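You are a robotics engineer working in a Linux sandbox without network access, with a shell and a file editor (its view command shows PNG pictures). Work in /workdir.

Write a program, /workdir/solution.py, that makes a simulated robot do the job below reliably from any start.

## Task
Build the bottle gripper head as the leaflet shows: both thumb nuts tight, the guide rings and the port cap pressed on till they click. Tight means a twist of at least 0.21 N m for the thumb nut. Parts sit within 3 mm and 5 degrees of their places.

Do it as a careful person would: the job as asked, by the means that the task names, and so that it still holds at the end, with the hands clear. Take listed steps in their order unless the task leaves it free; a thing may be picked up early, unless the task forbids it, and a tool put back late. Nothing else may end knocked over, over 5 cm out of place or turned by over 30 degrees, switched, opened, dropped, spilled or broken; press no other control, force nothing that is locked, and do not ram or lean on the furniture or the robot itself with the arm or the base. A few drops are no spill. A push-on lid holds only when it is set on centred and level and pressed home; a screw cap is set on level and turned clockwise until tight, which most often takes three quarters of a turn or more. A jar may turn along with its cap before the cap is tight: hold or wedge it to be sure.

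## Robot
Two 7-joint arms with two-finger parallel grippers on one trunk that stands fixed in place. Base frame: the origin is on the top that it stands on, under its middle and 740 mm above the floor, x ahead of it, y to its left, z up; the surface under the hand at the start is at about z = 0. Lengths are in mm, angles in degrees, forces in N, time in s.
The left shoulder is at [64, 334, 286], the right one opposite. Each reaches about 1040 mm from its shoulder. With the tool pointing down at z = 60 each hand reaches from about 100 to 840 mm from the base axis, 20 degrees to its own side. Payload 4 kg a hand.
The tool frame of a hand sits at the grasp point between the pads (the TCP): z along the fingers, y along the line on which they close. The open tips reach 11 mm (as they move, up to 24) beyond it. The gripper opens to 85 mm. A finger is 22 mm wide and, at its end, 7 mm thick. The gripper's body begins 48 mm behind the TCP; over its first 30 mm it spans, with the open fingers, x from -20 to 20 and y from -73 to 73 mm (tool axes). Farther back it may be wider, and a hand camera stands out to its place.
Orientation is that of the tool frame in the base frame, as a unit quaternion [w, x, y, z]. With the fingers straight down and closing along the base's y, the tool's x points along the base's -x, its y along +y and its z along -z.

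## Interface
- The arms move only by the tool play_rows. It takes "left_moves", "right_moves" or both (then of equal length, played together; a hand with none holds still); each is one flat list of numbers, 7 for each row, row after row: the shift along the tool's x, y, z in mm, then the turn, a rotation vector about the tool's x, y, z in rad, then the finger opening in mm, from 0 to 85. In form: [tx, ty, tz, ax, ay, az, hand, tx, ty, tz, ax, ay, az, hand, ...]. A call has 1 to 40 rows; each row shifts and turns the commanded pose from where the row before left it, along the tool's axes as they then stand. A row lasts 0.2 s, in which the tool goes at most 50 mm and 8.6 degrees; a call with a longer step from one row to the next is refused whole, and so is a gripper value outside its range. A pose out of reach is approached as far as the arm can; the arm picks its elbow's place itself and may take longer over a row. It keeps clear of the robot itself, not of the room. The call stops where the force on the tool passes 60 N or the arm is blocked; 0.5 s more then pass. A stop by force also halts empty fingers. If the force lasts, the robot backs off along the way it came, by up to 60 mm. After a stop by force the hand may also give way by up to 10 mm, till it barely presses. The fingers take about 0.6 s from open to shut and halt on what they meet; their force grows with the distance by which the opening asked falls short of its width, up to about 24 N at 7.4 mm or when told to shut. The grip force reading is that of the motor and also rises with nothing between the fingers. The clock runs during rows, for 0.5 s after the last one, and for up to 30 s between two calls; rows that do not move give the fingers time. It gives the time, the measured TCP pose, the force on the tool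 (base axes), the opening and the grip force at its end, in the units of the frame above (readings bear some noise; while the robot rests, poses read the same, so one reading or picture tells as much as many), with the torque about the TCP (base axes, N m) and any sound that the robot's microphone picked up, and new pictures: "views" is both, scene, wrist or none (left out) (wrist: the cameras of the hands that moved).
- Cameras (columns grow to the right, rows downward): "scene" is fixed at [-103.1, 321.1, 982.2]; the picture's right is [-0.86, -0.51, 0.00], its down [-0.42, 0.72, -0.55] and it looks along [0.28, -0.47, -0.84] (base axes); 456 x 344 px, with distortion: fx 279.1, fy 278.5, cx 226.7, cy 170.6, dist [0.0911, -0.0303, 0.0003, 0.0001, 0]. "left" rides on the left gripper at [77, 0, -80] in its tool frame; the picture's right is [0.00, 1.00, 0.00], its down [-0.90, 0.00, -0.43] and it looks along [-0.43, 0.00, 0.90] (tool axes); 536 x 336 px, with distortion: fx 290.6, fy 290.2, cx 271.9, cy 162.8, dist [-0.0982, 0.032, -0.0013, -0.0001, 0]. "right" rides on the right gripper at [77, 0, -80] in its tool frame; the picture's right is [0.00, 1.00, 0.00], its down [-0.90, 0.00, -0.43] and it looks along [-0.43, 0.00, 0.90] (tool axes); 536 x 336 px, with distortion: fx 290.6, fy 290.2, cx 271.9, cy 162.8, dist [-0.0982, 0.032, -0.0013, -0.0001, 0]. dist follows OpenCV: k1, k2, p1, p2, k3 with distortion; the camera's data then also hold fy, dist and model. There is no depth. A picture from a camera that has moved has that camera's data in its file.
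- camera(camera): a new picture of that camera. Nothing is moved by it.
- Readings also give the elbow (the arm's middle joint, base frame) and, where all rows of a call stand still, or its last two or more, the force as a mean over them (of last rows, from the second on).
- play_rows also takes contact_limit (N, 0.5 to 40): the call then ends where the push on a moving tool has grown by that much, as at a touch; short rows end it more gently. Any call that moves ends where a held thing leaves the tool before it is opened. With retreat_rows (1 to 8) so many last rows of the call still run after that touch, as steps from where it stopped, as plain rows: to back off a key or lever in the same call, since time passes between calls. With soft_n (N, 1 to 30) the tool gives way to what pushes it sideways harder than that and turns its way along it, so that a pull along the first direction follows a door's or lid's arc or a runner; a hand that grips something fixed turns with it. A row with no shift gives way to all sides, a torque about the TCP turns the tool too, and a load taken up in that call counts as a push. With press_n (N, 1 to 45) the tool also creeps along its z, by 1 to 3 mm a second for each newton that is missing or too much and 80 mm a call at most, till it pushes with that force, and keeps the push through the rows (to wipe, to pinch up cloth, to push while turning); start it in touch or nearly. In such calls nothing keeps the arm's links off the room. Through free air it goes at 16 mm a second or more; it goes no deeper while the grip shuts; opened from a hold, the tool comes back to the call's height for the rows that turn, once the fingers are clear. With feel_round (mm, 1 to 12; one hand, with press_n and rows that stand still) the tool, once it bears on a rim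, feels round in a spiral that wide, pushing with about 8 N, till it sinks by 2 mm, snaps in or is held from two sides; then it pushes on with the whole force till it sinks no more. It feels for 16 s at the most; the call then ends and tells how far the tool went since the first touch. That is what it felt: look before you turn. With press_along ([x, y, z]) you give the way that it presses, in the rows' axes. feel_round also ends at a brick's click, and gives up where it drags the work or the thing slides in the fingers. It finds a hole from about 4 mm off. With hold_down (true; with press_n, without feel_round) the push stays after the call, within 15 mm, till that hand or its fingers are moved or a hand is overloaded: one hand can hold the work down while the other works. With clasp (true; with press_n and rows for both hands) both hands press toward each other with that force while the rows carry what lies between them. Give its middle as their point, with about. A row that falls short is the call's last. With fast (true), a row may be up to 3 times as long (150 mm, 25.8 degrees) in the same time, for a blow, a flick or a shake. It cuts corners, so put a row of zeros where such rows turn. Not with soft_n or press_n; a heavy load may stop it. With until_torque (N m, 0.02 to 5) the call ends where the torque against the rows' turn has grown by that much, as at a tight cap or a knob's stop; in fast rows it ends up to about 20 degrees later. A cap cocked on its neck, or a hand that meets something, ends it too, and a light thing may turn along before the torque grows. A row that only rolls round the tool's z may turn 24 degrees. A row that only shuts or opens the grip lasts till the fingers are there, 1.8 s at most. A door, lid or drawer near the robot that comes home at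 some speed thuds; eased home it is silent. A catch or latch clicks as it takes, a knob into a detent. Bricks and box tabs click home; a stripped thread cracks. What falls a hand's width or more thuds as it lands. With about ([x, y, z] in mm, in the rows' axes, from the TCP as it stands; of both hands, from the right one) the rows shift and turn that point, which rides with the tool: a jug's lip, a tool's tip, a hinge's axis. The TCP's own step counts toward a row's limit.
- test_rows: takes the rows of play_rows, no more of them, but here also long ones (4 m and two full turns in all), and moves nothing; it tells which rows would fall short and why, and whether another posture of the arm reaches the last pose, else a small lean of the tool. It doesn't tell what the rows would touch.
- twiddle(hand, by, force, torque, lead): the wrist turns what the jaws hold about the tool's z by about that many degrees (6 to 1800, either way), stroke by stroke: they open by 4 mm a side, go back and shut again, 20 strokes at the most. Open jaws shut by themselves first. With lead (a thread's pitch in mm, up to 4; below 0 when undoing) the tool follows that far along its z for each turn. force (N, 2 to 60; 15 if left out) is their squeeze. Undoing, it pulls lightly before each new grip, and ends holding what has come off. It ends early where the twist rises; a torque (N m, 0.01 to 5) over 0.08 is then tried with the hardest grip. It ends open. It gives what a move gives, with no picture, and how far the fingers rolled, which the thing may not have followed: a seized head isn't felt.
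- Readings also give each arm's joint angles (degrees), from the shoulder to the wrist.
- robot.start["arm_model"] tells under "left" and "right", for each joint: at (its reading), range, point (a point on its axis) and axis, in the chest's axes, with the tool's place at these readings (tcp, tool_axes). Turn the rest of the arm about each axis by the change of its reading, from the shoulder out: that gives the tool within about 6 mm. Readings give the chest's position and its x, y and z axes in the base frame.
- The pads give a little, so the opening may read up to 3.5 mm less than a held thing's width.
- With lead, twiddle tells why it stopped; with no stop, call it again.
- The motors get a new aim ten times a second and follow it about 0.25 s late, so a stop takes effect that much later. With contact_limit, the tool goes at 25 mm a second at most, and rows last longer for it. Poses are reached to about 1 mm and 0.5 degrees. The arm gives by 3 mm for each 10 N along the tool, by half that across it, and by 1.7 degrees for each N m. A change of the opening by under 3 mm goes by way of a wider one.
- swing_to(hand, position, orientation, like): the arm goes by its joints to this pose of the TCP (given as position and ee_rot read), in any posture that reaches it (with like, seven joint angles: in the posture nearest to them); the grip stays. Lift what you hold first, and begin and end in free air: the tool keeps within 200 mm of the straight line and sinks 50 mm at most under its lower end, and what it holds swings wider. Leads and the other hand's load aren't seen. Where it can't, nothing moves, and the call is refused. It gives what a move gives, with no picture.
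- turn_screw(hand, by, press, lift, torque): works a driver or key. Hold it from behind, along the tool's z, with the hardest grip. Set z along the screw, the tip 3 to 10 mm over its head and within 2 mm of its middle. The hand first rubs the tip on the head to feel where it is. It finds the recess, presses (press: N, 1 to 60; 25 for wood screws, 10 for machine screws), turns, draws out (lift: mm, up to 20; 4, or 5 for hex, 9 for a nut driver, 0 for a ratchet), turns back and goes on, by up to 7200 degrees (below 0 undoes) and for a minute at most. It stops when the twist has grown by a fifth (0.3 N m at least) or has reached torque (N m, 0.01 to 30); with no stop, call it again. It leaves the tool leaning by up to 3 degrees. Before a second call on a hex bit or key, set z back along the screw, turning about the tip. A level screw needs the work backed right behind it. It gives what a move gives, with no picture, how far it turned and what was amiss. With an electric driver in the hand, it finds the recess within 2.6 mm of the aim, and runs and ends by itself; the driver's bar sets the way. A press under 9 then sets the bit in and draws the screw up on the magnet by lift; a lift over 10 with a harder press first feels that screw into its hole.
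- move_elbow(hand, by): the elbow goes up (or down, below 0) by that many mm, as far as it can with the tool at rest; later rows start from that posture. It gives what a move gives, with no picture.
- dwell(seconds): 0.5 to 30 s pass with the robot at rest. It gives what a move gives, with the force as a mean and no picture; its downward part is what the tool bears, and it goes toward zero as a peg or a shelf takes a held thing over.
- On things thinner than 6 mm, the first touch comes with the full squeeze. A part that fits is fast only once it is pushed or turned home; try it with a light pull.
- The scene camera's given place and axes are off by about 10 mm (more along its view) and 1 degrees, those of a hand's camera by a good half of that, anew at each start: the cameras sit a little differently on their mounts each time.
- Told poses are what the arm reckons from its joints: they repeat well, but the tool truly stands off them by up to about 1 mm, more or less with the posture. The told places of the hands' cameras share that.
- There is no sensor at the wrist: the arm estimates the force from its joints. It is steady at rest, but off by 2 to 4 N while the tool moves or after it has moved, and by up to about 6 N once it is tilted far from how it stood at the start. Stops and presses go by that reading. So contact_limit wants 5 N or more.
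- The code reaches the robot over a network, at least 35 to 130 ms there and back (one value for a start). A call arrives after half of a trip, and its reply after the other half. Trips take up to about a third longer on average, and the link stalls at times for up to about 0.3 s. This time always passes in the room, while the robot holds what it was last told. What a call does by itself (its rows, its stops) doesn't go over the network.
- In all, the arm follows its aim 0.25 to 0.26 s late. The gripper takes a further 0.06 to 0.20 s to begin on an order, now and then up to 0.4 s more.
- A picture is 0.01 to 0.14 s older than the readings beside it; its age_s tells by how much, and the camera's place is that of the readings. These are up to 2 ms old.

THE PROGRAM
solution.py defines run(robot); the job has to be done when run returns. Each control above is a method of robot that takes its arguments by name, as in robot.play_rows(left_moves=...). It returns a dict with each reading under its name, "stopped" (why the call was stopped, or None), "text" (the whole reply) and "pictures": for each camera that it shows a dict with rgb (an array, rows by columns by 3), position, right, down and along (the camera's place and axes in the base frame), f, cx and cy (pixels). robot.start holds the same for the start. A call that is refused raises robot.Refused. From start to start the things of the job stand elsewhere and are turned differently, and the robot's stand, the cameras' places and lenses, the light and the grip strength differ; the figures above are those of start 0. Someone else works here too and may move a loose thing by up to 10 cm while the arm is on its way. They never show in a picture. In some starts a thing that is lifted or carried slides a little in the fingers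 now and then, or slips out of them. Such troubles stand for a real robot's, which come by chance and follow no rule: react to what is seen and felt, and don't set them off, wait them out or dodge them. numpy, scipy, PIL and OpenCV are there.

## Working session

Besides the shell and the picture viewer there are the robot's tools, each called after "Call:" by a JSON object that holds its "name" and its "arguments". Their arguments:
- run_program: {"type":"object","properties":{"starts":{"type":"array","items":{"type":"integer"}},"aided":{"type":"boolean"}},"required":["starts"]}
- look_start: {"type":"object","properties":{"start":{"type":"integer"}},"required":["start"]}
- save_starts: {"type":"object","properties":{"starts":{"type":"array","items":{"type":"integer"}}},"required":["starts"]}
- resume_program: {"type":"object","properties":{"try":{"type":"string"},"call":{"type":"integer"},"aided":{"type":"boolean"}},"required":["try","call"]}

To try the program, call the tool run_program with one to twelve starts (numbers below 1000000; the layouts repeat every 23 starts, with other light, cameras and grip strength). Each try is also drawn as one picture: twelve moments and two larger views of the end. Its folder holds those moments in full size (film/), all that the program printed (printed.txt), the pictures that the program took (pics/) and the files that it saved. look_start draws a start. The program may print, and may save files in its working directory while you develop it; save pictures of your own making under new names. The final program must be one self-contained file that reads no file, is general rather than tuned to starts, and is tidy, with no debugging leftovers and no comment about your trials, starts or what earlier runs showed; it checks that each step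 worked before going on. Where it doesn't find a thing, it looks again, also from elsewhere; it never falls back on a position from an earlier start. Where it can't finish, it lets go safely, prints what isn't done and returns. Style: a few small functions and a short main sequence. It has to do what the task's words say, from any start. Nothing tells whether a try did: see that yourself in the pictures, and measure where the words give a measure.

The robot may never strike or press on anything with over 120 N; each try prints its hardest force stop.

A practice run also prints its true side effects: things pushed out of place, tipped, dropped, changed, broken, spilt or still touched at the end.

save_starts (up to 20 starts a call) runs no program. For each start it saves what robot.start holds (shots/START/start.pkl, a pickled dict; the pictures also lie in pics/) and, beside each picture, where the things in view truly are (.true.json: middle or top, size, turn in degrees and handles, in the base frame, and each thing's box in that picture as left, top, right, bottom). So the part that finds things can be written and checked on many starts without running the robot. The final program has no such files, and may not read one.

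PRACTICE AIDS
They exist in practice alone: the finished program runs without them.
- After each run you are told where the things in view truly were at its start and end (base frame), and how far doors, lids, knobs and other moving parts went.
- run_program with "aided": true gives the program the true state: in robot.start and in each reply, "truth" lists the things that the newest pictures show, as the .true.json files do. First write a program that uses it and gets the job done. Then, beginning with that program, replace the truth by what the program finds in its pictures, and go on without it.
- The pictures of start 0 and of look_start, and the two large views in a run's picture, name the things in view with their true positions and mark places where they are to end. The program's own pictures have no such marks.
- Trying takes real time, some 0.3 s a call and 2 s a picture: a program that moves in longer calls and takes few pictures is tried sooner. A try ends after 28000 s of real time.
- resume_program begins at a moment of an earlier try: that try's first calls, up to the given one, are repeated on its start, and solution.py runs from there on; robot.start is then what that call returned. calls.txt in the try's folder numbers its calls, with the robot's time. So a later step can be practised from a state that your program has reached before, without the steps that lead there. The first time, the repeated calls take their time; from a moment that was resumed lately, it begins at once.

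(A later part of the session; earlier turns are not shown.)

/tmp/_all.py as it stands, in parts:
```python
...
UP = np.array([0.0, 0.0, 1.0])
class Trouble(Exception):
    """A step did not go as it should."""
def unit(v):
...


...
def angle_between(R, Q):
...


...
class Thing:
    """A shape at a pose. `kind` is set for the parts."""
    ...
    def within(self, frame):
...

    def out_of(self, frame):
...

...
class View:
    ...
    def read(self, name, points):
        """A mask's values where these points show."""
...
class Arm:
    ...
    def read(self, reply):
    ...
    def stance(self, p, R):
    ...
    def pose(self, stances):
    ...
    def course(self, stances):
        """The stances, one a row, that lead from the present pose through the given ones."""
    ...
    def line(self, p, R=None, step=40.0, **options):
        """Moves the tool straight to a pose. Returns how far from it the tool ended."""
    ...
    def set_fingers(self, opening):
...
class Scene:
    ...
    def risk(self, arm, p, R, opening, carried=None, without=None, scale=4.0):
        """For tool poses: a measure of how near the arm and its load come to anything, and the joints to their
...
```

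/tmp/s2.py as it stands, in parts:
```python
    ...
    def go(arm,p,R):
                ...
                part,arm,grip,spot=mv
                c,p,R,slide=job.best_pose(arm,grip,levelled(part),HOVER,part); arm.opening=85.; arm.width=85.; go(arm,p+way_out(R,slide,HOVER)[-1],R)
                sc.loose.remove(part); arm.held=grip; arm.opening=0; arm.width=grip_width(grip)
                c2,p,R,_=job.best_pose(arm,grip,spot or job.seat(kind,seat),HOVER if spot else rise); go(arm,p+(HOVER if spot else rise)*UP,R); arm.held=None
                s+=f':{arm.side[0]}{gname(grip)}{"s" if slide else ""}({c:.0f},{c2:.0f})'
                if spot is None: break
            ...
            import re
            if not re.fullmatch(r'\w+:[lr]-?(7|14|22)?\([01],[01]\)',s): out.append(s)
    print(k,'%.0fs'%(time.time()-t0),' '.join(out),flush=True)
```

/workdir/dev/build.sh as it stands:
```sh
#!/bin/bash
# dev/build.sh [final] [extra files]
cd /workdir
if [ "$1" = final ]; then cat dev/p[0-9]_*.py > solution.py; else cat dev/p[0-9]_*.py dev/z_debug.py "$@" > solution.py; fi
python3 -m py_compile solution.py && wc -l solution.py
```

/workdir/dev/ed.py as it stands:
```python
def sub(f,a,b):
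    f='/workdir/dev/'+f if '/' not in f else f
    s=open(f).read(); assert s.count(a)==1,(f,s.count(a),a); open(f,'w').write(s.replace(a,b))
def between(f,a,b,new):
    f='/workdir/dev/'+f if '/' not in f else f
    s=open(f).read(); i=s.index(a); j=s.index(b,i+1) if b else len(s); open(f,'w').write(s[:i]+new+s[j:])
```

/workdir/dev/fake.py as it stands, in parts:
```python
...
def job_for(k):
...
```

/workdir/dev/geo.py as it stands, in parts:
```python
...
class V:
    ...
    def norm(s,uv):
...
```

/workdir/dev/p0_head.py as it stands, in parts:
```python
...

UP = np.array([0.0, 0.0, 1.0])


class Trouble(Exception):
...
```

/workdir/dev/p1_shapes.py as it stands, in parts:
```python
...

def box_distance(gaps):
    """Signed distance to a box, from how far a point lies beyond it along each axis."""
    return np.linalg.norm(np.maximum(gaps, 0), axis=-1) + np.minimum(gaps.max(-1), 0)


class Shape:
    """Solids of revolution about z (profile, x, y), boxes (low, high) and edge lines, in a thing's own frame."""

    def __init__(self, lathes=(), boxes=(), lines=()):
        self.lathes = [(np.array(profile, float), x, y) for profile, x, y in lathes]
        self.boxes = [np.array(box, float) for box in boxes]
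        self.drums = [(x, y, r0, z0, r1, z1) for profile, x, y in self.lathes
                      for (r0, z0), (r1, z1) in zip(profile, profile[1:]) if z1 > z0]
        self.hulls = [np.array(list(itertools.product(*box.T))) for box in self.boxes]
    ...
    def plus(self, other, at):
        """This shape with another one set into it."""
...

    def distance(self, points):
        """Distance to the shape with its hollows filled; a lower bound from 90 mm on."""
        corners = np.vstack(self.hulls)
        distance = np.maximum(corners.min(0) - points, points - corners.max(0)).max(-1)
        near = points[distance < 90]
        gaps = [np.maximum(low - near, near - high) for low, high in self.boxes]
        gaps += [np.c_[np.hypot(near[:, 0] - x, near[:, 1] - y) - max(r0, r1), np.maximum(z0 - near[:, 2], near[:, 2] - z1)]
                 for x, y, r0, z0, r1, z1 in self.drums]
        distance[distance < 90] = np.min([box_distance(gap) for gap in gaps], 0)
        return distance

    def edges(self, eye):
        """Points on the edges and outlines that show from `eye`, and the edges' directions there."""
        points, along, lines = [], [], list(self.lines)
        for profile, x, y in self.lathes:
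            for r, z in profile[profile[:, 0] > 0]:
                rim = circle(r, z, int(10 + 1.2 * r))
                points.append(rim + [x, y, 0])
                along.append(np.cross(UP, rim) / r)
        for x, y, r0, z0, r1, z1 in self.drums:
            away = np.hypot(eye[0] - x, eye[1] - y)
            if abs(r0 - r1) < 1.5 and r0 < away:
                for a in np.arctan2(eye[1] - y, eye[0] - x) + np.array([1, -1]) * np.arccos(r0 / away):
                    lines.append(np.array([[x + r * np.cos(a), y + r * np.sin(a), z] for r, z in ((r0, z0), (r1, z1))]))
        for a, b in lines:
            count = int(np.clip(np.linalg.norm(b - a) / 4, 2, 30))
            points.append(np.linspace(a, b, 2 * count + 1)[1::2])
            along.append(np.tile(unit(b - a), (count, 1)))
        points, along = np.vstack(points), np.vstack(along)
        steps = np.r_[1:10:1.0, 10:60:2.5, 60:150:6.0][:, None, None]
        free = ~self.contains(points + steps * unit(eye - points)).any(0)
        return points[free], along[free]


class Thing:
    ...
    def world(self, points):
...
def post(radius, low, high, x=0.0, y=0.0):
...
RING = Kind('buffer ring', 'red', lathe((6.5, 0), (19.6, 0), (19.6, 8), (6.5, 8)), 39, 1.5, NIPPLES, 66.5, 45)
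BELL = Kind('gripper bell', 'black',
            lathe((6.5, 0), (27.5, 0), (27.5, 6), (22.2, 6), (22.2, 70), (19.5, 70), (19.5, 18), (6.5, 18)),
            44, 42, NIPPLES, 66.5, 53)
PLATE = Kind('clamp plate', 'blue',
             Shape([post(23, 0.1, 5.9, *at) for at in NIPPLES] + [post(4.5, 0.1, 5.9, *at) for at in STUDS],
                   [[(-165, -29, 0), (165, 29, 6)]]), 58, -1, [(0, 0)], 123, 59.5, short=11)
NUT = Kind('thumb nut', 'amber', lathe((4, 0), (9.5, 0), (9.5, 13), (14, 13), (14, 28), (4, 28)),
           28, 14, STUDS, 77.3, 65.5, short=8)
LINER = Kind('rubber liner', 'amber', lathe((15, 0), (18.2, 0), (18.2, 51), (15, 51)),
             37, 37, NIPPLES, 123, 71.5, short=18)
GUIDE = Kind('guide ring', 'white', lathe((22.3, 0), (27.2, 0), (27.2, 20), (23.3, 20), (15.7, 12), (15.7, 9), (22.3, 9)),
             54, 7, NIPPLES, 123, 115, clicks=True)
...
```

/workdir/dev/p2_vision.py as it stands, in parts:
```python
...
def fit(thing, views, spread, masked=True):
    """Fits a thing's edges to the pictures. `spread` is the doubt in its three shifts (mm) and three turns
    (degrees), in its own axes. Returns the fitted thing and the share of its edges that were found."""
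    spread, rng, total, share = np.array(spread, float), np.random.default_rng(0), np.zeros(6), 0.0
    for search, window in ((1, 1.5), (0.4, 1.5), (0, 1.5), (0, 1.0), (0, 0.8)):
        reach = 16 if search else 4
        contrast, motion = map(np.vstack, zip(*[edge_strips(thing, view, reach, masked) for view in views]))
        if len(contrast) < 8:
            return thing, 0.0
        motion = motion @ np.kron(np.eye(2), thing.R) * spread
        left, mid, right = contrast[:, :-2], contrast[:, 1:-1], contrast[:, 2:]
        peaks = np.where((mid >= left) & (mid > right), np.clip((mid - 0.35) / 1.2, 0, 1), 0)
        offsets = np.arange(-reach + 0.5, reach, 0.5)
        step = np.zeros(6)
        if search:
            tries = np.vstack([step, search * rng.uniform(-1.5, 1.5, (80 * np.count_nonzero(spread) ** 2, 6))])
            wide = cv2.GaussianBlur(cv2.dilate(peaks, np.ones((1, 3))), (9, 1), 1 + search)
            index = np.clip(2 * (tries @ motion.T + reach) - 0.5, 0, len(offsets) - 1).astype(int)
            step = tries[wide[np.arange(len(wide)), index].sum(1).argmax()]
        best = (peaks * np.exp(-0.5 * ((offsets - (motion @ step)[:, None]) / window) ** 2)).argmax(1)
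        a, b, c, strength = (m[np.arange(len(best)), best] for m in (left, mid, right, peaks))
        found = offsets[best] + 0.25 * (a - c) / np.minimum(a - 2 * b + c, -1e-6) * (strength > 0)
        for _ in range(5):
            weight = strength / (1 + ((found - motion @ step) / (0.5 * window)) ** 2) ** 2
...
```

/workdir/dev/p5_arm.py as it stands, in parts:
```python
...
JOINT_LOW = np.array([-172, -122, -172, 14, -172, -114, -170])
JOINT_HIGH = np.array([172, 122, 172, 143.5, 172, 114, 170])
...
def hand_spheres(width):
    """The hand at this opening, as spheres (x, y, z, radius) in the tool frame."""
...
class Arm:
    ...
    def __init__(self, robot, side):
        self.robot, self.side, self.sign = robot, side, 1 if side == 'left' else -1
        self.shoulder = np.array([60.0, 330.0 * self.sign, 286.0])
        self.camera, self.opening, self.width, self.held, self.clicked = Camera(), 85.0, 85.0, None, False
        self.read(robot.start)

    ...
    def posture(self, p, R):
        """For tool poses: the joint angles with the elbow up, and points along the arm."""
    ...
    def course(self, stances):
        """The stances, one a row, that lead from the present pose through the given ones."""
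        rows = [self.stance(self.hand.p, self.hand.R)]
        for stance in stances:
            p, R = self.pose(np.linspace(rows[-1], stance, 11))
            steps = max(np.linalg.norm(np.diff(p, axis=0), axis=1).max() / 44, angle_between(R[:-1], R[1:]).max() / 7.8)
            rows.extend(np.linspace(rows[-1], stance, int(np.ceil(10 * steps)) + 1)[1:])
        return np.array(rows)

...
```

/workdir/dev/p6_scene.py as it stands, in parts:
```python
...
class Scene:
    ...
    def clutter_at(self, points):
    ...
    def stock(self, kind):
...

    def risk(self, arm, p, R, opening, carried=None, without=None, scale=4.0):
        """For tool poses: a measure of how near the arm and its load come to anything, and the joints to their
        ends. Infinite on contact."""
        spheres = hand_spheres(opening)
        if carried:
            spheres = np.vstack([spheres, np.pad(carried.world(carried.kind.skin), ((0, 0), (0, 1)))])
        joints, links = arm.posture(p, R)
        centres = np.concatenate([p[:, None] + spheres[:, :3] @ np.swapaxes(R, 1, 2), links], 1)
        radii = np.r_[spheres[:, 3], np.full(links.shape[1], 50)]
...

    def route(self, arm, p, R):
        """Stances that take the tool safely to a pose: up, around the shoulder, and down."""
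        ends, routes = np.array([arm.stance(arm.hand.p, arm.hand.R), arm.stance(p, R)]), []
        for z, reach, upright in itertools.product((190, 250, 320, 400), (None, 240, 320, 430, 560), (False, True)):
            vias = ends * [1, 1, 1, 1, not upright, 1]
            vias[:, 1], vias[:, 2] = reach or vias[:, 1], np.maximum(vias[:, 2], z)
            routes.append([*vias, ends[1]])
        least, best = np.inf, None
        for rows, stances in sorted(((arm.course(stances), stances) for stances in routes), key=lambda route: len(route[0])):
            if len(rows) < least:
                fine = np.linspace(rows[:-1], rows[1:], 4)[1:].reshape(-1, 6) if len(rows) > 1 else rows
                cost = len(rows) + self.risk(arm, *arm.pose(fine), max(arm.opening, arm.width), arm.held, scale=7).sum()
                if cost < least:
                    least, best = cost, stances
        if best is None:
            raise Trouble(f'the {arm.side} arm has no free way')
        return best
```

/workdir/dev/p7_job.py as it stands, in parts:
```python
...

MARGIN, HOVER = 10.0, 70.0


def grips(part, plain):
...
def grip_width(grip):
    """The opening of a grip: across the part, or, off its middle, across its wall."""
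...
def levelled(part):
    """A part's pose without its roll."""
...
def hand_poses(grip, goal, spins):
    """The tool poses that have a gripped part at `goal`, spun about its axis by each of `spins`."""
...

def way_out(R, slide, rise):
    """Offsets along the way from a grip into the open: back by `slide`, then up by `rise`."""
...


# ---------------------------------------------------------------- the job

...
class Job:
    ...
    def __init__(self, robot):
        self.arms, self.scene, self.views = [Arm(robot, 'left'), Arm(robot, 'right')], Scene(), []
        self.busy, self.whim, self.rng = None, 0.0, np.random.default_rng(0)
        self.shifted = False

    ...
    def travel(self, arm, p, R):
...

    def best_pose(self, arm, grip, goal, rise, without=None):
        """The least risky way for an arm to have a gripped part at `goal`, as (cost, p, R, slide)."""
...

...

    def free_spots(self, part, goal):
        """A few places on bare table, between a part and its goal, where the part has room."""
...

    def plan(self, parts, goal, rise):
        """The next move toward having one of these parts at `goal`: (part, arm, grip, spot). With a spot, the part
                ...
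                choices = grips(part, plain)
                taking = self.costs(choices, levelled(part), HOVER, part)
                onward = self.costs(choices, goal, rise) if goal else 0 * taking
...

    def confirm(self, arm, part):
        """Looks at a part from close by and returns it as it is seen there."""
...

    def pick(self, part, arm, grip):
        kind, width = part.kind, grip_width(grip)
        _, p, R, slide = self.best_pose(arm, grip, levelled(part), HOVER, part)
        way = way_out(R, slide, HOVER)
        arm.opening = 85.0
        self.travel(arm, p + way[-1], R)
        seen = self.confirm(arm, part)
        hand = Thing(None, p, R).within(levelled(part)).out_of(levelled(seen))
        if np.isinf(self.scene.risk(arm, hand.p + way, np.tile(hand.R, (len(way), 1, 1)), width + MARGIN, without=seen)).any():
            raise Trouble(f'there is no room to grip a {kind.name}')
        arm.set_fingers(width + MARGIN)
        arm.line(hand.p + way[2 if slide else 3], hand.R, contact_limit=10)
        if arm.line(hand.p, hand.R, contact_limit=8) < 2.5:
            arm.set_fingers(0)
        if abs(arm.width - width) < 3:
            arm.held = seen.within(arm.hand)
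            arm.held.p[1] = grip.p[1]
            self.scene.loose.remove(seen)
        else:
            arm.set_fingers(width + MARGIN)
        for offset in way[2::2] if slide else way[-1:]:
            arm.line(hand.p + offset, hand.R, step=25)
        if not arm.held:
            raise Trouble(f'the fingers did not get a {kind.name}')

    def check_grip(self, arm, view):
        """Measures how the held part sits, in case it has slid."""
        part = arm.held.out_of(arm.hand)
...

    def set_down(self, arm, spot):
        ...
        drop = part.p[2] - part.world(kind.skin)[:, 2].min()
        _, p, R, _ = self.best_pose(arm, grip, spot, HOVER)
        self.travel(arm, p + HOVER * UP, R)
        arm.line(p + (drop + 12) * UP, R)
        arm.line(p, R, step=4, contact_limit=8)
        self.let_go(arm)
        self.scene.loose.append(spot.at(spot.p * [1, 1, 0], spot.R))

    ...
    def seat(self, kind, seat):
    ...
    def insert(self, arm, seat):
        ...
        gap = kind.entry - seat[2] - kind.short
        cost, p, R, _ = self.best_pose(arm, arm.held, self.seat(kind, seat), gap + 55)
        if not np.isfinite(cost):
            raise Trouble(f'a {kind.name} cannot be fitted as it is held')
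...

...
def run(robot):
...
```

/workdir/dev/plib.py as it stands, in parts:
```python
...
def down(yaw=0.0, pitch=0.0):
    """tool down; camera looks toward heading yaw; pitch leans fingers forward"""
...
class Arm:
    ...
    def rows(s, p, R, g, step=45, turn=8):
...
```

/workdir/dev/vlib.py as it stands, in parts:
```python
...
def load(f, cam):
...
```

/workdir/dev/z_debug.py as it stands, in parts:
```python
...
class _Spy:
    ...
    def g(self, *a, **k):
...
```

View /workdir/view/a.png

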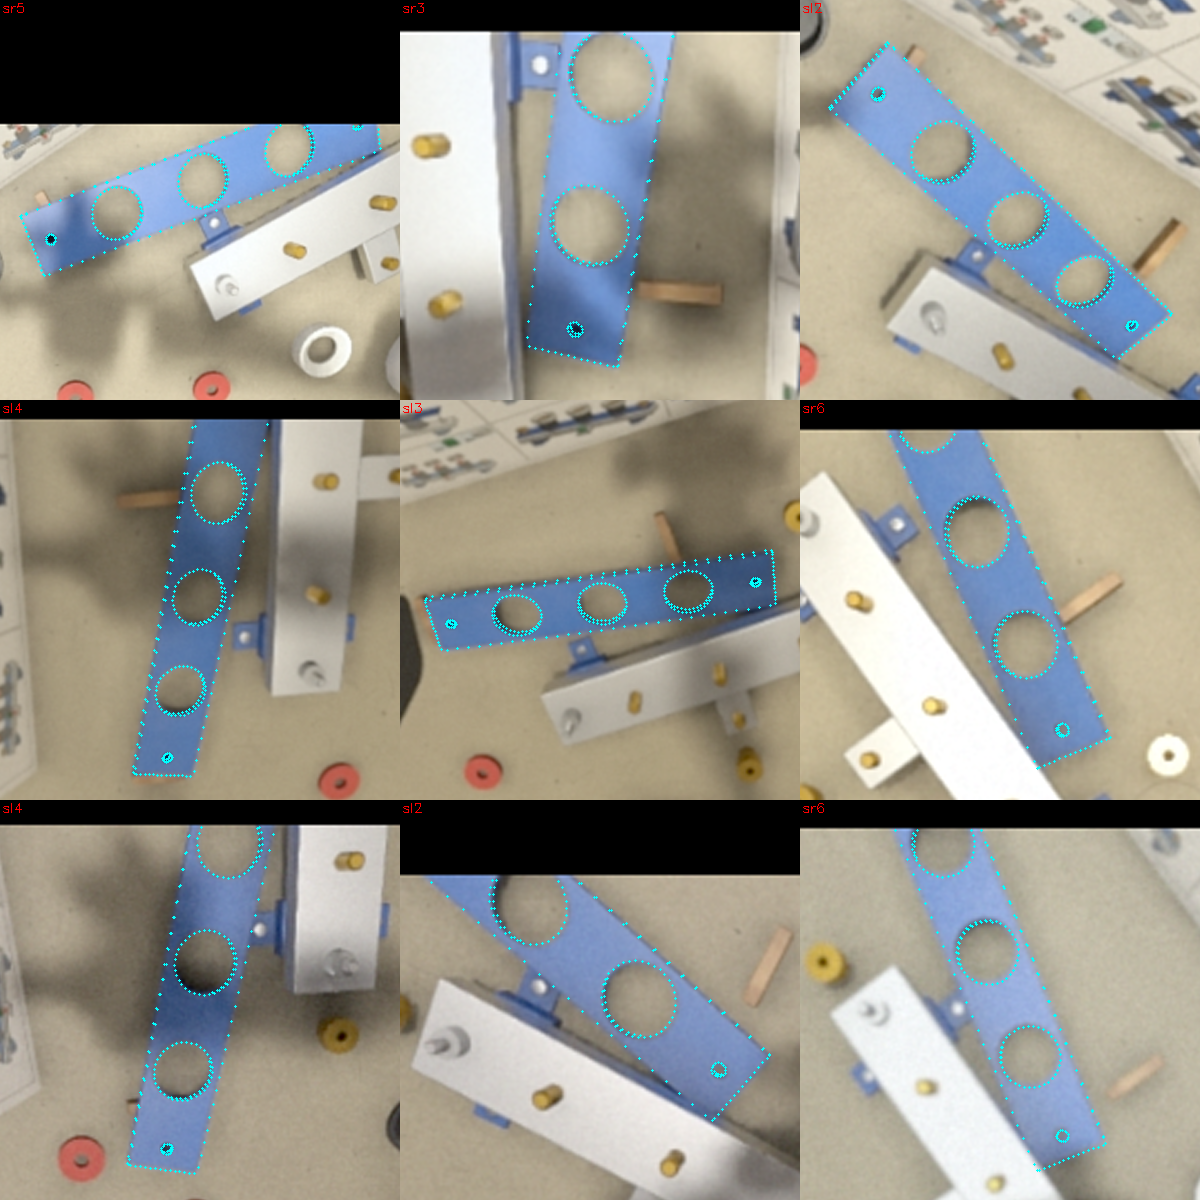

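```bash
cd /workdir; python3 - <<'E'
exec(open('/workdir/dev/ed.py').read())
between('p7_job.py',"def way_out(","# ---------------------------------------------------------------- the job",'''def best_way(scene, arm, p, R, rise, slides, *fingers, **things):
    """For each tool pose: the cost of getting between it and the open, and the sideways slide that this begins
    with. `slides` are the choices, along the tool's x and y."""
    slides = np.array([unit(R @ [x, y, 0] * [1, 1, 0]) * np.hypot(x, y) + 3 * UP * bool(x or y) for x, y in slides])
    offsets = np.array([0.3 * slides + UP] + [slides + z * UP for z in (1, 12, 28, rise / 2, rise, rise + 80)])
    risks = scene.risk(arm, (p + offsets).reshape(-1, 3), np.tile(R, (offsets[..., 0, 0].size, 1, 1)), *fingers, **things)
    risks = risks.reshape(offsets.shape[:-1])
    costs = risks[:-1].mean(0) + np.minimum(risks[-1], 3) + (np.arange(len(slides)) > 0)[:, None]
    return costs.min(0), slides[costs.argmin(0), np.arange(len(p))]


''')
between('p7_job.py',"    def best_pose(","    def free_spots(",'''    def best_pose(self, arm, grip, goal, rise, taken=None, sliding=False):
        """The safest way for an arm to put a gripped part at `goal`, or to take it (`taken`) from there. Returns the
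        cost, the tool's pose, and the slides on the way in and on the way out."""
        p, R = hand_poses(grip, goal, grip.kind.spins)
        slides, width = SLIDES if sliding else SLIDES[:1], grip_width(grip)
        cost, way_in = best_way(self.scene, arm, p, R, rise, slides[:3], width + MARGIN, without=taken)
        way_out = way_in
        if taken:
            leaving, way_out = best_way(self.scene, arm, p, R, rise, slides, width, grip, without=taken)
            cost += leaving / 4
        cost += self.whim * self.rng.random(len(p)) + angle_between(arm.hand.R, R) / 900
        i = cost.argmin()
        return cost[i], Thing(None, p[i], R[i]), way_in[i], way_out[i]

    def costs(self, choices, *goal):
        """For each arm and grip, the cost of its best pose."""
        return np.array([[cost / 2 + self.best_pose(arm, grip, *goal)[0] + 0.2 * (arm is not self.busy)
                          for cost, grip in choices] for arm in self.arms])

''')
sub('p7_job.py',"MARGIN, HOVER = 10.0, 70.0\n","MARGIN, HOVER = 10.0, 70.0\nSLIDES = (0, 0), (50, 0), (-50, 0), (0, 22), (0, -22)\n")
sub('p7_job.py',"taking = self.costs(choices, levelled(part), HOVER, part)","taking = self.costs(choices, levelled(part), HOVER, part, not plain)")
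between('p7_job.py',"    def pick(","    def check_grip(",'''    def pick(self, part, arm, grip):
        kind, width = part.kind, grip_width(grip)
        _, hand, way_in, way_out = self.best_pose(arm, grip, levelled(part), HOVER, part, True)
        arm.opening = 85.0
        self.travel(arm, hand.p + way_in + HOVER * UP, hand.R)
        seen = self.confirm(arm, part)
        hand = hand.within(levelled(part)).out_of(levelled(seen))
        if np.isinf(self.scene.risk(arm, hand.p[None] + UP, hand.R[None], width + MARGIN, without=seen)):
            raise Trouble(f'there is no room to grip a {kind.name}')
        arm.set_fingers(width + MARGIN)
        arm.line(hand.p + (way_in if way_in.any() else HOVER / 2 * UP), hand.R, contact_limit=10)
        if arm.line(hand.p, hand.R, contact_limit=8) < 2.5:
            arm.set_fingers(0)
        if abs(arm.width - width) < 3:
            arm.held = seen.within(arm.hand)
            arm.held.p[1] = grip.p[1]
            self.scene.loose.remove(seen)
        else:
            arm.set_fingers(width + MARGIN)
        slide = way_out if arm.held else way_in
        if slide.any():
            arm.line(hand.p + slide, hand.R, contact_limit=15)
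        arm.line(hand.p + slide + HOVER * UP, hand.R, step=25)
        if not arm.held:
            raise Trouble(f'the fingers did not get a {kind.name}')

''')
sub('p7_job.py',"""        _, p, R, _ = self.best_pose(arm, grip, spot, HOVER)
        self.travel(arm, p + HOVER * UP, R)
        arm.line(p + (drop + 12) * UP, R)
        arm.line(p, R, step=4, contact_limit=8)
""","""        hand = self.best_pose(arm, grip, spot, HOVER)[1]
        self.travel(arm, hand.p + HOVER * UP, hand.R)
        arm.line(hand.p + (drop + 12) * UP, hand.R)
        arm.line(hand.p, hand.R, step=4, contact_limit=8)
""")
sub('p7_job.py',"""        cost, p, R, _ = self.best_pose(arm, arm.held, self.seat(kind, seat), gap + 55)
""","""        cost, hand, *_ = self.best_pose(arm, arm.held, self.seat(kind, seat), gap + 55)
        p, R = hand.p, hand.R
""")
sub('/tmp/s2.py',"""c,p,R,slide=job.best_pose(arm,grip,levelled(part),HOVER,part); arm.opening=85.; arm.width=85.; go(arm,p+way_out(R,slide,HOVER)[-1],R)""",
"""c,h,wi,wo=job.best_pose(arm,grip,levelled(part),HOVER,part,True); arm.opening=85.; arm.width=85.; go(arm,h.p+wi+HOVER*UP,h.R); arm.hand=Thing(None,h.p+wo+HOVER*UP,h.R)""")
sub('/tmp/s2.py',"c2,p,R,_=job.best_pose(arm,grip,spot or job.seat(kind,seat),HOVER if spot else rise); go(arm,p+(HOVER if spot else rise)*UP,R)","c2,h,*_=job.best_pose(arm,grip,spot or job.seat(kind,seat),HOVER if spot else rise); go(arm,h.p+(HOVER if spot else rise)*UP,h.R)")
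sub('/tmp/s2.py','{"s" if slide else ""}','{"i" if wi.any() else ""}{"o" if wo.any() else ""}')
sub('/tmp/s2.py',r"\([01],[01]\)",r"\([012],[012]\)")
E
export OMP_NUM_THREADS=1; timeout 570 python3 /tmp/s2.py 2 4 8 10 12 > /tmp/o1 2>&1 & timeout 570 python3 /tmp/s2.py 3 5 9 13 15 17 > /tmp/o2 2>&1; wait; cat /tmp/o1 /tmp/o2
```

```text
2 170s cla:l7xo(5,0) rub:r33io(3,0) por:r(0,0):l(0,1)
4 38s cla:lxo(3,0):l7(0,1)
8 103s buf:NONE gri:l7xio(2,0) cla:lxo(3,0) rub:l-33(0,0) gui:l-22io(1,0)
10 51s cla:lo(5,1) rub:l14io(2,0)
12 74s gri:r22io(2,0) cla:ro(4,0):r(0,1) rub:r22io(2,0) rub:l14xio(1,0)
3 77s NOWAY[ 60. 402. 147.  40.  -7.   0.]->[ 72. 684.  97.  68.  22.   0.] cla:ro(6,1) NOWAY[100. 330. 450. 130.  -5.   0.]->[-78. 690. 110. 158. -14.   0.] gui:l14io(2,0)
5 71s gri:l22io(2,0) cla:r-7xo(2,0) por:l45(1,2)
9 95s cla:l7o(4,1) gui:l22o(1,0) gui:r7wo(2,1) por:r22x(1,1)
13 76s gri:l22io(2,0) cla:lxo(6,0) thu:r7io(2,0)
15 74s buf:r22o(2,1) cla:lo(3,0):l(0,1) gui:r33(0,0) NOWAY[ 90. 360. 400. 180.  -0.   0.]->[-74. 692. 107. 114. -14.  -0.] NOWAY[-74. 692. 107. 114. -14.  -0.]->[-82. 521. 138. 252. -14.   0.]
17 55s cla:lo(4,1) rub:lo(1,0)
```

```bash
cd /workdir; python3 - <<'E'
exec(open('/workdir/dev/ed.py').read())
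between('p6_scene.py',"    def risk(","    def route(",'''    def risk(self, arm, p, R, opening, load=None, without=None, scale=4.0):
        """For tool poses: a measure of how near the arm and its load come to anything, and the joints to their
        ends. Infinite on contact."""
        hand = hand_spheres(opening)
        spheres = np.vstack([hand, np.pad(load.world(load.kind.skin), ((0, 0), (0, 1)))]) if load else hand
        centres, radii = p[:, None] + spheres[:, :3] @ np.swapaxes(R, 1, 2), spheres[:, 3]
        joints, links = arm.posture(p, R)
        near = [part for part in self.loose if part is not without
                and np.linalg.norm(p - part.p, axis=1).min() < part.kind.radius + 260]
        gaps = np.c_[np.min([thing.distance(centres) for thing in [self.head, arm.trunk, *self.fixed, *near]], 0) - radii,
                     np.min([thing.distance(links) for thing in self.fixed], 0) - 50]
        lowest, slack = centres[..., 2] - radii, np.minimum(joints - JOINT_LOW, JOINT_HIGH - joints)
        risk = (np.exp(-np.maximum(gaps, 0) / scale).sum(1) + 2 * np.exp(-np.maximum(slack, 0) / 4).sum(1)
                + np.maximum(self.clutter_at(centres) - lowest, 0)[:, :len(hand)].sum(1) / 100 + (joints[:, 4] / 70) ** 2)
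        return np.where((gaps.min(1) > 0.3) & (lowest.min(1) > 0.3) & (slack.min(1) > 0), risk, np.inf)

''')
sub('p5_arm.py',"        self.camera, self.opening","        self.trunk = Thing(Shape([post(62, 0, 340, 60, 330 * self.sign), post(75, 0, 800, 60, -330 * self.sign)]), [0, 0, 0])\n        self.camera, self.opening")
sub('p7_job.py',"np.minimum(risks[-1], 3) + (np.arange(len(slides)) > 0)[:, None]","np.minimum(risks[-1], 2) + 3 * (np.arange(len(slides)) > 0)[:, None]")
between('p1_shapes.py',"    def distance(self, points):\n        \"\"\"Distance to the shape","    def edges(",'''    def distance(self, points):
        """Distance to the shape with its hollows filled; a lower bound from 80 mm on."""
        corners, points = np.vstack(self.hulls), np.moveaxis(points, -1, 0).copy()
        distance = np.max([np.maximum(c.min() - v, v - c.max()) for c, v in zip(corners.T, points)], 0)
        near = x, y, z = points[:, distance < 80]
        gaps = [np.maximum(low[:, None] - near, near - high[:, None]) for low, high in self.boxes]
        gaps += [np.array([np.hypot(x - x0, y - y0) - max(r0, r1), np.maximum(z0 - z, z - z1)])
                 for x0, y0, r0, z0, r1, z1 in self.drums]
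        distance[distance < 80] = np.min([np.linalg.norm(np.maximum(g, 0), axis=0) + np.minimum(g.max(0), 0) for g in gaps], 0)
        return distance

''')
between('p1_shapes.py',"def box_distance","class Shape","")
E
cat > /tmp/s7.py <<'E'
exec(open('dev/vlib.py').read()); exec(open('dev/fake.py').read())
np.set_printoptions(precision=1)
job=job_for(15); sc=job.scene; L=job.arms[0]
for kind in (RING,BELL,PLATE,NUT,LINER):
    for seat in kind.seats: sc.head.shape=sc.head.shape.plus(kind.shape,seat)
    sc.loose=[p for p in sc.loose if p.kind is not kind]
b=np.array([-74,692,107,114,-14,0.]); print(L.pose(b)[0])
for z in range(107,220,15):
    p,R=L.pose(np.array([[*b[:2],z,*b[3:]]])); print(z,sc.risk(L,p,R,85),sc.risk(L,p,R,32),L.posture(p,R)[0])
import cProfile,pstats
cProfile.run('job.plan(sc.stock(GUIDE),job.seat(GUIDE,GUIDE.seats[0]),60)','/tmp/prof'); pstats.Stats('/tmp/prof').sort_stats('tottime').print_stats(8)
E
python3 /tmp/s7.py
```

```text
[ 193.3 -383.4  107. ]
107 [0.5] [0.2] [[ 74.   65.4   0.   34.5 -13.2  74.7  68.9]]
122 [0.5] [0.2] [[ 74.   64.8   0.   33.  -13.1  76.8  68.4]]
137 [0.5] [0.3] [[ 74.   64.3   0.   31.2 -13.   78.9  67.9]]
152 [0.5] [0.3] [[ 74.   64.    0.   29.2 -12.9  81.2  67.4]]
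167 [0.6] [0.3] [[ 74.   63.9   0.   26.8 -12.8  83.7  66.8]]
182 [0.6] [0.4] [[ 74.   63.9   0.   23.9 -12.8  86.5  66.2]]
197 [0.9] [0.6] [[ 74.   64.3   0.   20.4 -12.8  89.6  65.5]]
212 [1.8] [1.5] [[ 74.   65.1   0.   15.8 -12.8  93.2  64.6]]
Wed Dec 23 18:21:46 2026    /tmp/prof

         335680 function calls in 1.284 seconds

   Ordered by: internal time
   List reduced from 170 to 8 due to restriction <8>

   ncalls  tottime  percall  cumtime  percall filename:lineno(function)
     1092    0.439    0.000    0.919    0.001 /tmp/_all.py:80(distance)
    39747    0.303    0.000    0.303    0.000 {method 'reduce' of 'numpy.ufunc' objects}
     1092    0.079    0.000    0.079    0.000 /tmp/_all.py:123(local)
      360    0.050    0.000    0.058    0.000 /tmp/_all.py:25(turn)
      126    0.047    0.000    1.229    0.010 /tmp/_all.py:676(risk)
      126    0.030    0.000    0.110    0.001 /tmp/_all.py:556(posture)
    12700    0.028    0.000    0.028    0.000 {built-in method numpy.array}
```

```bash
cd /workdir; python3 - <<'E'
exec(open('/workdir/dev/ed.py').read())
between('p6_scene.py',"        for z, reach, upright in","        least, best = np.inf",'''        for lift, z, reach, upright in itertools.product((0, 185), (190, 250, 320, 400), (None, 240, 320, 430, 560), (0, 1)):
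            raised, vias = ends.copy(), ends * [1, 1, 1, 1, 1 - upright, 1]
            raised[:, 2], vias[:, 1], vias[:, 2] = np.maximum(ends[:, 2], lift), reach or ends[:, 1], np.maximum(ends[:, 2], z)
            routes.append([raised[0], *vias, raised[1], ends[1]])
''')
sub('p5_arm.py',"int(np.ceil(10 * steps)) + 1)","int(np.ceil(10 * steps - 1e-3)) + 1)")
sub('/tmp/s2.py',r"\([012],[012]\)",r"\([012],[012]\)")
E
export OMP_NUM_THREADS=1; timeout 570 python3 /tmp/s2.py 0 2 4 6 8 10 12 14 16 18 20 22 > /tmp/o1 2>&1 & timeout 570 python3 /tmp/s2.py 1 3 5 7 9 11 13 15 17 19 21 > /tmp/o2 2>&1; wait; cat /tmp/o1 /tmp/o2
```

```text
0 31s gri:r22o(1,0) cla:r(0,0):r7(0,1) por:l14x(1,0)
2 73s cla:l7xo(1,0) rub:l7(3,0):r-7(0,1) por:r(0,0):l(0,1)
4 16s cla:lxo(1,0):l7(0,1)
6 49s cla:r(0,0):l-7(0,1) por:r14(1,0):l(0,1)
8 38s buf:NONE NOWAY[-47. 498. 186. 277.  -0.   0.]->[-103.  562.  136.   63.  -14.    0.] NOWAY[-103.  562.  136.   63.  -14.    0.]->[-49. 503. 188.  39. -14.   0.] gri:l22xo(2,0) rub:l-33(0,0) gui:l-33(0,0)
10 17s 
12 25s cla:l(0,0):l(0,1) rub:r33(1,0)
14 22s cla:r(0,0):r-7(0,1) por:r22x(0,2)
16 46s thu:r33(1,0) gui:r33(1,0) por:r(0,0):l(0,1)
18 14s 
20 19s cla:l(0,0):l(0,1)
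22 30s buf:NONE gui:r33(1,0)
1 15s 
3 16s NOWAY[ 57. 411. 147. 183.   7.   0.]->[ 72. 684.  97.  68.  22.   0.] NOWAY[100. 330. 450. 130.  -5.   0.]->[-78. 690. 110. 158. -14.   0.]
5 28s gri:l33(0,0) por:l45(1,2)
7 40s buf:l-33x(0,1) thu:l14xo(1,0) rub:r14x(1,0) gui:r22xo(1,0)
9 41s gui:r7w(2,1) por:r22x(1,1)
11 23s gri:r22o(2,0) cla:r(1,0):r(0,1)
13 31s gri:l33(0,0) cla:lxo(1,0) thu:r14x(2,0)
15 30s buf:r22o(3,1) cla:l(0,0):l(0,1) gui:r33(0,0) NOWAY[ 90. 360. 400. 180.  -0.   0.]->[-74. 692. 107. 114. -14.  -0.] NOWAY[-74. 692. 107. 114. -14.  -0.]->[-82. 521. 138. 252. -14.   0.]
17 17s 
19 21s gri:l33(0,0)
21 15s 
```

```bash
cd /workdir; cat > /tmp/s7.py <<'E'
exec(open('dev/vlib.py').read()); exec(open('dev/fake.py').read())
np.set_printoptions(precision=1)
def why(sc,L,a,stances,w=85):
    L.hand=Thing(None,*L.pose(np.array(a,float))); rows=L.course([np.array(s,float) for s in stances]); p,R=L.pose(rows); r=sc.risk(L,p,R,w); s=hand_spheres(w)
    for i in np.nonzero(np.isinf(r))[0][:3]:
        j,links=L.posture(p[i:i+1],R[i:i+1]); cen=p[i]+s[:,:3]@R[i].T
        print(rows[i],p[i],j,[(n,round((t.distance(cen)-s[:,3]).min()),round(t.distance(links).min()-50)) for n,t in zip(('head','trunk','mast','leaf'),[sc.head,L.trunk]+sc.fixed)])
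job=job_for(15); sc=job.scene; L=job.arms[0]
why(sc,L,[90,360,400,180,0,0],[[90,430,400,180,0,0],[-74,430,400,114,-14,0],[-74,692,185,114,-14,0],[-74,692,107,114,-14,0]])
job=job_for(8); sc=job.scene; L=job.arms[0]
why(sc,L,[-47,498,186,277,0,0],[[-47,320,250,277,0,0],[-103,320,250,63,-14,0],[-103,562,185,63,-14,0],[-103,562,136,63,-14,0]])
E
python3 /tmp/s7.py
```

```text
[-74.  528.2 319.4 114.  -14.    0. ] [ 148.2 -226.   319.4] [[ 74.   30.8   0.   64.2 -13.   79.5  67.8]] [('head', 229, 267), ('trunk', -17, 5), ('mast', 88, 34), ('leaf', 247, 308)]
[-74.  561.  292.5 114.  -14.    0. ] [ 157.2 -257.5  292.5] [[ 74.   36.2   0.   59.7 -13.   78.6  68. ]] [('head', 203, 261), ('trunk', -33, 0), ('mast', 111, 43), ('leaf', 228, 283)]
[-74.  593.8 265.6 114.  -14.    0. ] [ 166.2 -289.   265.6] [[ 74.   42.    0.   54.  -13.   78.5  68. ]] [('head', 176, 253), ('trunk', -35, -4), ('mast', 143, 52), ('leaf', 218, 256)]
[-90.2 320.  250.  111.9 -10.8   0. ] [  4.9 -11.5 250. ] [[ 90.2   6.    0.  112.5 -11.8  57.9  74.1]] [('head', 194, 284), ('trunk', 174, 22), ('mast', -15, 75), ('leaf', 126, 92)]
[-91.8 320.  250.  105.8 -11.2   0. ] [ -8.5  -4.4 250. ] [[ 91.8   6.1   0.  112.6 -12.6  58.9  80.5]] [('head', 201, 284), ('trunk', 182, 22), ('mast', -32, 75), ('leaf', 124, 92)]
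[-93.4 320.  250.   99.7 -11.6   0. ] [-20.9   3.7 250. ] [[ 93.4   6.1   0.  112.6 -13.2  60.   86.8]] [('head', 219, 284), ('trunk', 191, 22), ('mast', -32, 75), ('leaf', 121, 92)]
```

```bash
cd /workdir; python3 - <<'E'
exec(open('/workdir/dev/ed.py').read())
between('p6_scene.py',"    def route(",None,'''    def route(self, arm, p, R):
        """Stances that take the tool safely to a pose: up, around the shoulder, and down."""
        ends, least, best = np.array([arm.stance(arm.hand.p, arm.hand.R), arm.stance(p, R)]), np.inf, None
        for detour in (0, 1, 1, 2, 2):
            routes = []
            for lift, z, reach, upright in itertools.product((0, 185), (190, 250, 320, 400), (0, 240, 320, 430, 560), (0, 1)):
                raised, vias = ends.copy(), ends * [1, 1, 1, 1, 1 - upright, 1]
                raised[:, 2] = np.maximum(ends[:, 2], lift)
                vias[:, 1], vias[:, 2] = reach or ends[:, 1], np.maximum(ends[:, 2], z)
                routes.append([raised[0], *vias + detour * RANDOM.normal(0, [10, 20, 0, 25, 8, 0], (2, 6)), raised[1], ends[1]])
            for stances in sorted(routes, key=lambda route: np.abs(np.diff([ends[0], *route], axis=0) / [6, 44, 44, 8, 8, 8]).max(1).sum()):
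                rows = arm.course(stances)
                if len(rows) > least:
                    break
                fine = np.linspace(rows, np.vstack([rows[1:], ends[1]]), 4)[1:].reshape(-1, 6)
                cost = len(rows) + self.risk(arm, *arm.pose(fine), max(arm.opening, arm.width), arm.held, scale=7).sum()
                if cost < least:
                    least, best = cost, stances
            if best:
                return best
        raise Trouble(f'the {arm.side} arm has no free way')
''')
sub('p0_head.py',"UP = np.array([0.0, 0.0, 1.0])\n","UP = np.array([0.0, 0.0, 1.0])\nRANDOM = np.random.default_rng(0)\n")
sub('p7_job.py',"self.busy, self.whim, self.rng = None, 0.0, np.random.default_rng(0)","self.busy, self.whim = None, 0.0")
sub('p7_job.py',"self.rng.random","RANDOM.random")
sub('p2_vision.py',"spread, rng, total, share = np.array(spread, float), np.random.default_rng(0), np.zeros(6), 0.0","spread, total, share = np.array(spread, float), np.zeros(6), 0.0")
sub('p2_vision.py',"rng.uniform","RANDOM.uniform")
between('p7_job.py',"    offsets = np.array([0.3 * slides","    return costs.min(0)",'''    home = (arm.shoulder - p) * [1, 1, 0]
    home *= np.maximum(1 - 330 / np.linalg.norm(home, axis=1, keepdims=True), 0)
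    offsets = np.array([0.3 * slides + UP] + [slides + z * UP for z in (1, 12, 28, rise / 2, rise)]
                       + [slides + (rise + 100) * UP + share * home for share in (0.3, 0.6)])
    risks = scene.risk(arm, (p + offsets).reshape(-1, 3), np.tile(R, (offsets[..., 0, 0].size, 1, 1)), *fingers, **things)
    risks = risks.reshape(offsets.shape[:-1])
    costs = risks[:-2].mean(0) + np.minimum(risks[-2:].sum(0), 4) + 3 * (np.arange(len(slides)) > 0)[:, None]
''')
E
export OMP_NUM_THREADS=1; timeout 570 python3 /tmp/s2.py 8 12 0 > /tmp/o1 2>&1 & timeout 570 python3 /tmp/s2.py 3 15 7 > /tmp/o2 2>&1; wait; cat /tmp/o1 /tmp/o2; dev/build.sh
```

```text
8 42s buf:NONE gri:l22xo(2,0) rub:l-33(0,0)
12 26s cla:l(0,0):l(0,1) rub:l22x(1,0)
0 26s cla:r(0,0):r-7(0,1) por:l14x(1,0)
3 13s 
15 35s cla:l(0,0):l(0,1) gui:r33(1,0) por:l7x(1,0)
7 38s buf:l-33x(0,1) thu:l14xo(1,0) rub:r14x(1,0) gui:r22o(2,0)
1126 solution.py
```

Call:
{"name": "run_program", "arguments": {"starts": [3,1], "aided": true}}

```text
start 3: the program ran to its end; ended at 198 s after 102 calls; force stops 0; side effects: none; picture: runs/018_start3/film.png
truly, at the start (base frame, mm): buffer ring middle [180.0, 265.0, 4.0], turned 107.0 degrees; gripper bell middle [172.0, -55.0, 35.0], turned -14.0 degrees; rubber liner middle [18.0, -476.0, 26.0], turned -127.0 degrees; buffer ring middle [179.0, 398.0, 4.0], turned 176.0 degrees; gripper bell middle [209.0, 157.0, 35.0], turned -178.0 degrees; rubber liner middle [378.0, -212.0, 26.0], turned -90.0 degrees; buffer ring middle [323.0, -39.0, 4.0], turned 70.0 degrees; gripper bell middle [64.0, 115.0, 35.0], turned 53.0 degrees; rubber liner middle [373.0, -494.0, 26.0], turned 148.0 degrees; clamp plate middle [404.0, 22.0,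 17.0], turned -91.0 degrees; guide ring middle [217.0, -579.0, 10.0], turned -96.0 degrees; guide ring middle [257.0, -305.0, 10.0], turned -104.0 degrees; thumb nut middle [192.0, -419.0, 14.0], turned 143.0 degrees; thumb nut middle [304.0, -471.0, 14.0], turned -156.0 degrees; port cap middle [416.0, -347.0, 12.0], turned 169.0 degrees; leaflet middle [555.0, -15.0, 133.0], turned -88.0 degrees
truly, at the end (base frame, mm): buffer ring middle [265.0, -100.0, 49.0], turned 107.0 degrees; gripper bell middle [172.0, -55.0, 35.0], turned -14.0 degrees; rubber liner middle [18.0, -476.0, 26.0], turned -127.0 degrees; buffer ring middle [265.0, -182.0, 49.0], turned -93.0 degrees; gripper bell middle [264.0, -100.0, 88.0], turned 132.0 degrees; buffer ring middle [265.0, -17.0, 49.0], turned 141.0 degrees; gripper bell middle [64.0, 115.0, 35.0], turned 53.0 degrees; rubber liner middle [373.0, -494.0, 26.0], turned 148.0 degrees; clamp plate middle [404.0, 22.0, 17.0], turned -91.0 degrees; guide ring middle [117.0, -239.0, 10.0], turned -169.0 degrees; guide ring middle [217.0, -579.0, 10.0], turned -96.0 degrees; guide ring middle [257.0, -305.0, 10.0], turned -104.0 degrees; thumb nut middle [192.0, -419.0, 14.0], turned 143.0 degrees; thumb nut middle [304.0, -471.0, 14.0], turned -156.0 degrees; port cap middle [416.0, -347.0, 12.0], turned 169.0 degrees
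Trying again: the right arm fell short of its way.
Trying again: a gripper bell is no longer where it was seen.
Trying again: a gripper bell is no longer where it was seen.
Trying again: no gripper bell is within reach.
Trying again: no gripper bell is within reach.
Trying again: no gripper bell is within reach.
Trying again: no gripper bell is within reach.
Trying again: no gripper bell is within reach.
Stopped: a gripper bell could not be fitted. Not fitted: gripper bell, gripper bell, clamp plate, thumb nut, thumb nut, rubber liner, rubber liner, rubber liner, guide ring, guide ring, guide ring, port cap
sim 198 s, real 312 s, cpu 29 s, calls 102

start 1: the program ran to its end; ended at 194 s after 93 calls; force stops 0; side effects: none; picture: runs/018_start1/film.png
truly, at the start (base frame, mm): buffer ring middle [11.0, 143.0, 4.0], turned -76.0 degrees; gripper bell middle [175.0, 398.0, 35.0], turned -120.0 degrees; rubber liner middle [351.0, -102.0, 26.0], turned 60.0 degrees; buffer ring middle [168.0, 255.0, 4.0], turned 65.0 degrees; gripper bell middle [265.0, 418.0, 35.0], turned 95.0 degrees; rubber liner middle [456.0, -261.0, 26.0], turned 157.0 degrees; buffer ring middle [310.0, 569.0, 4.0], turned 140.0 degrees; gripper bell middle [132.0, 507.0, 35.0], turned -93.0 degrees; rubber liner middle [213.0, -193.0, 26.0], turned -65.0 degrees; clamp plate middle [344.0, 159.0, 17.0], turned -89.0 degrees; guide ring middle [20.0, -157.0, 10.0], turned 68.0 degrees; guide ring middle [323.0, -181.0, 10.0], turned 71.0 degrees; guide ring middle [343.0, -439.0, 10.0], turned 4.0 degrees; thumb nut middle [93.0, -50.0, 14.0], turned -88.0 degrees; thumb nut middle [113.0, -131.0, 14.0], turned -74.0 degrees; port cap middle [410.0, -155.0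, 12.0], turned 101.0 degrees
truly, at the end (base frame, mm): buffer ring middle [214.0, 50.0, 49.0], turned -47.0 degrees; gripper bell middle [175.0, 398.0, 35.0], turned -120.0 degrees; rubber liner middle [351.0, -102.0, 26.0], turned 60.0 degrees; buffer ring middle [216.0, 133.0, 49.0], turned 66.0 degrees; gripper bell middle [265.0, 418.0, 35.0], turned 95.0 degrees; rubber liner middle [456.0, -261.0, 26.0], turned 157.0 degrees; buffer ring middle [215.0, -33.0, 49.0], turned 160.0 degrees; gripper bell middle [132.0, 507.0, 35.0], turned -93.0 degrees; rubber liner middle [213.0, -193.0, 26.0], turned -65.0 degrees; clamp plate middle [344.0, 159.0, 17.0], turned -89.0 degrees; guide ring middle [20.0, -157.0, 10.0], turned 68.0 degrees; guide ring middle [323.0, -181.0, 10.0], turned 71.0 degrees; guide ring middle [343.0, -439.0, 10.0], turned 4.0 degrees; thumb nut middle [93.0, -50.0, 14.0], turned -88.0 degrees; thumb nut middle [113.0, -131.0, 14.0], turned -74.0 degrees
Trying again: the right arm fell short of its way.
Trying again: a gripper bell is no longer where it was seen.
Trying again: a gripper bell is no longer where it was seen.
Trying again: a gripper bell is no longer where it was seen.
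Trying again: no gripper bell is within reach.
Trying again: no gripper bell is within reach.
Trying again: no gripper bell is within reach.
Stopped: a gripper bell could not be fitted. Not fitted: gripper bell, gripper bell, gripper bell, clamp plate, thumb nut, thumb nut, rubber liner, rubber liner, rubber liner, guide ring, guide ring, guide ring, port cap
        ~~~~^^^^^^^^^^^^^
  File "solution.py", line 1050, in run
    job.park()
    ~~~~~~~~^^
  File "solution.py", line 816, in park
    self.travel(self.busy, *self.busy.pose(self.busy.mirrored(90, 360, 400, 180, 0)))
    ~~~~~~~~~~~^^^^^^^^^^^^^^^^^^^^^^^^^^^^^^^^^^^^^^^^^^^^^^^^^^^^^^^^^^^^^^^^^^^^^^
  File "solution.py", line 813, in travel
    arm.follow(self.scene.route(arm, p, R))
    ~~~~~~~~~~^^^^^^^^^^^^^^^^^^^^^^^^^^^^^
  File "solution.py", line 622, in follow
    raise Trouble(f'the {self.side} arm fell short of its way')
<run_path>.Trouble: the right arm fell short of its way

sim 194 s, real 309 s, cpu 30 s, calls 93
```

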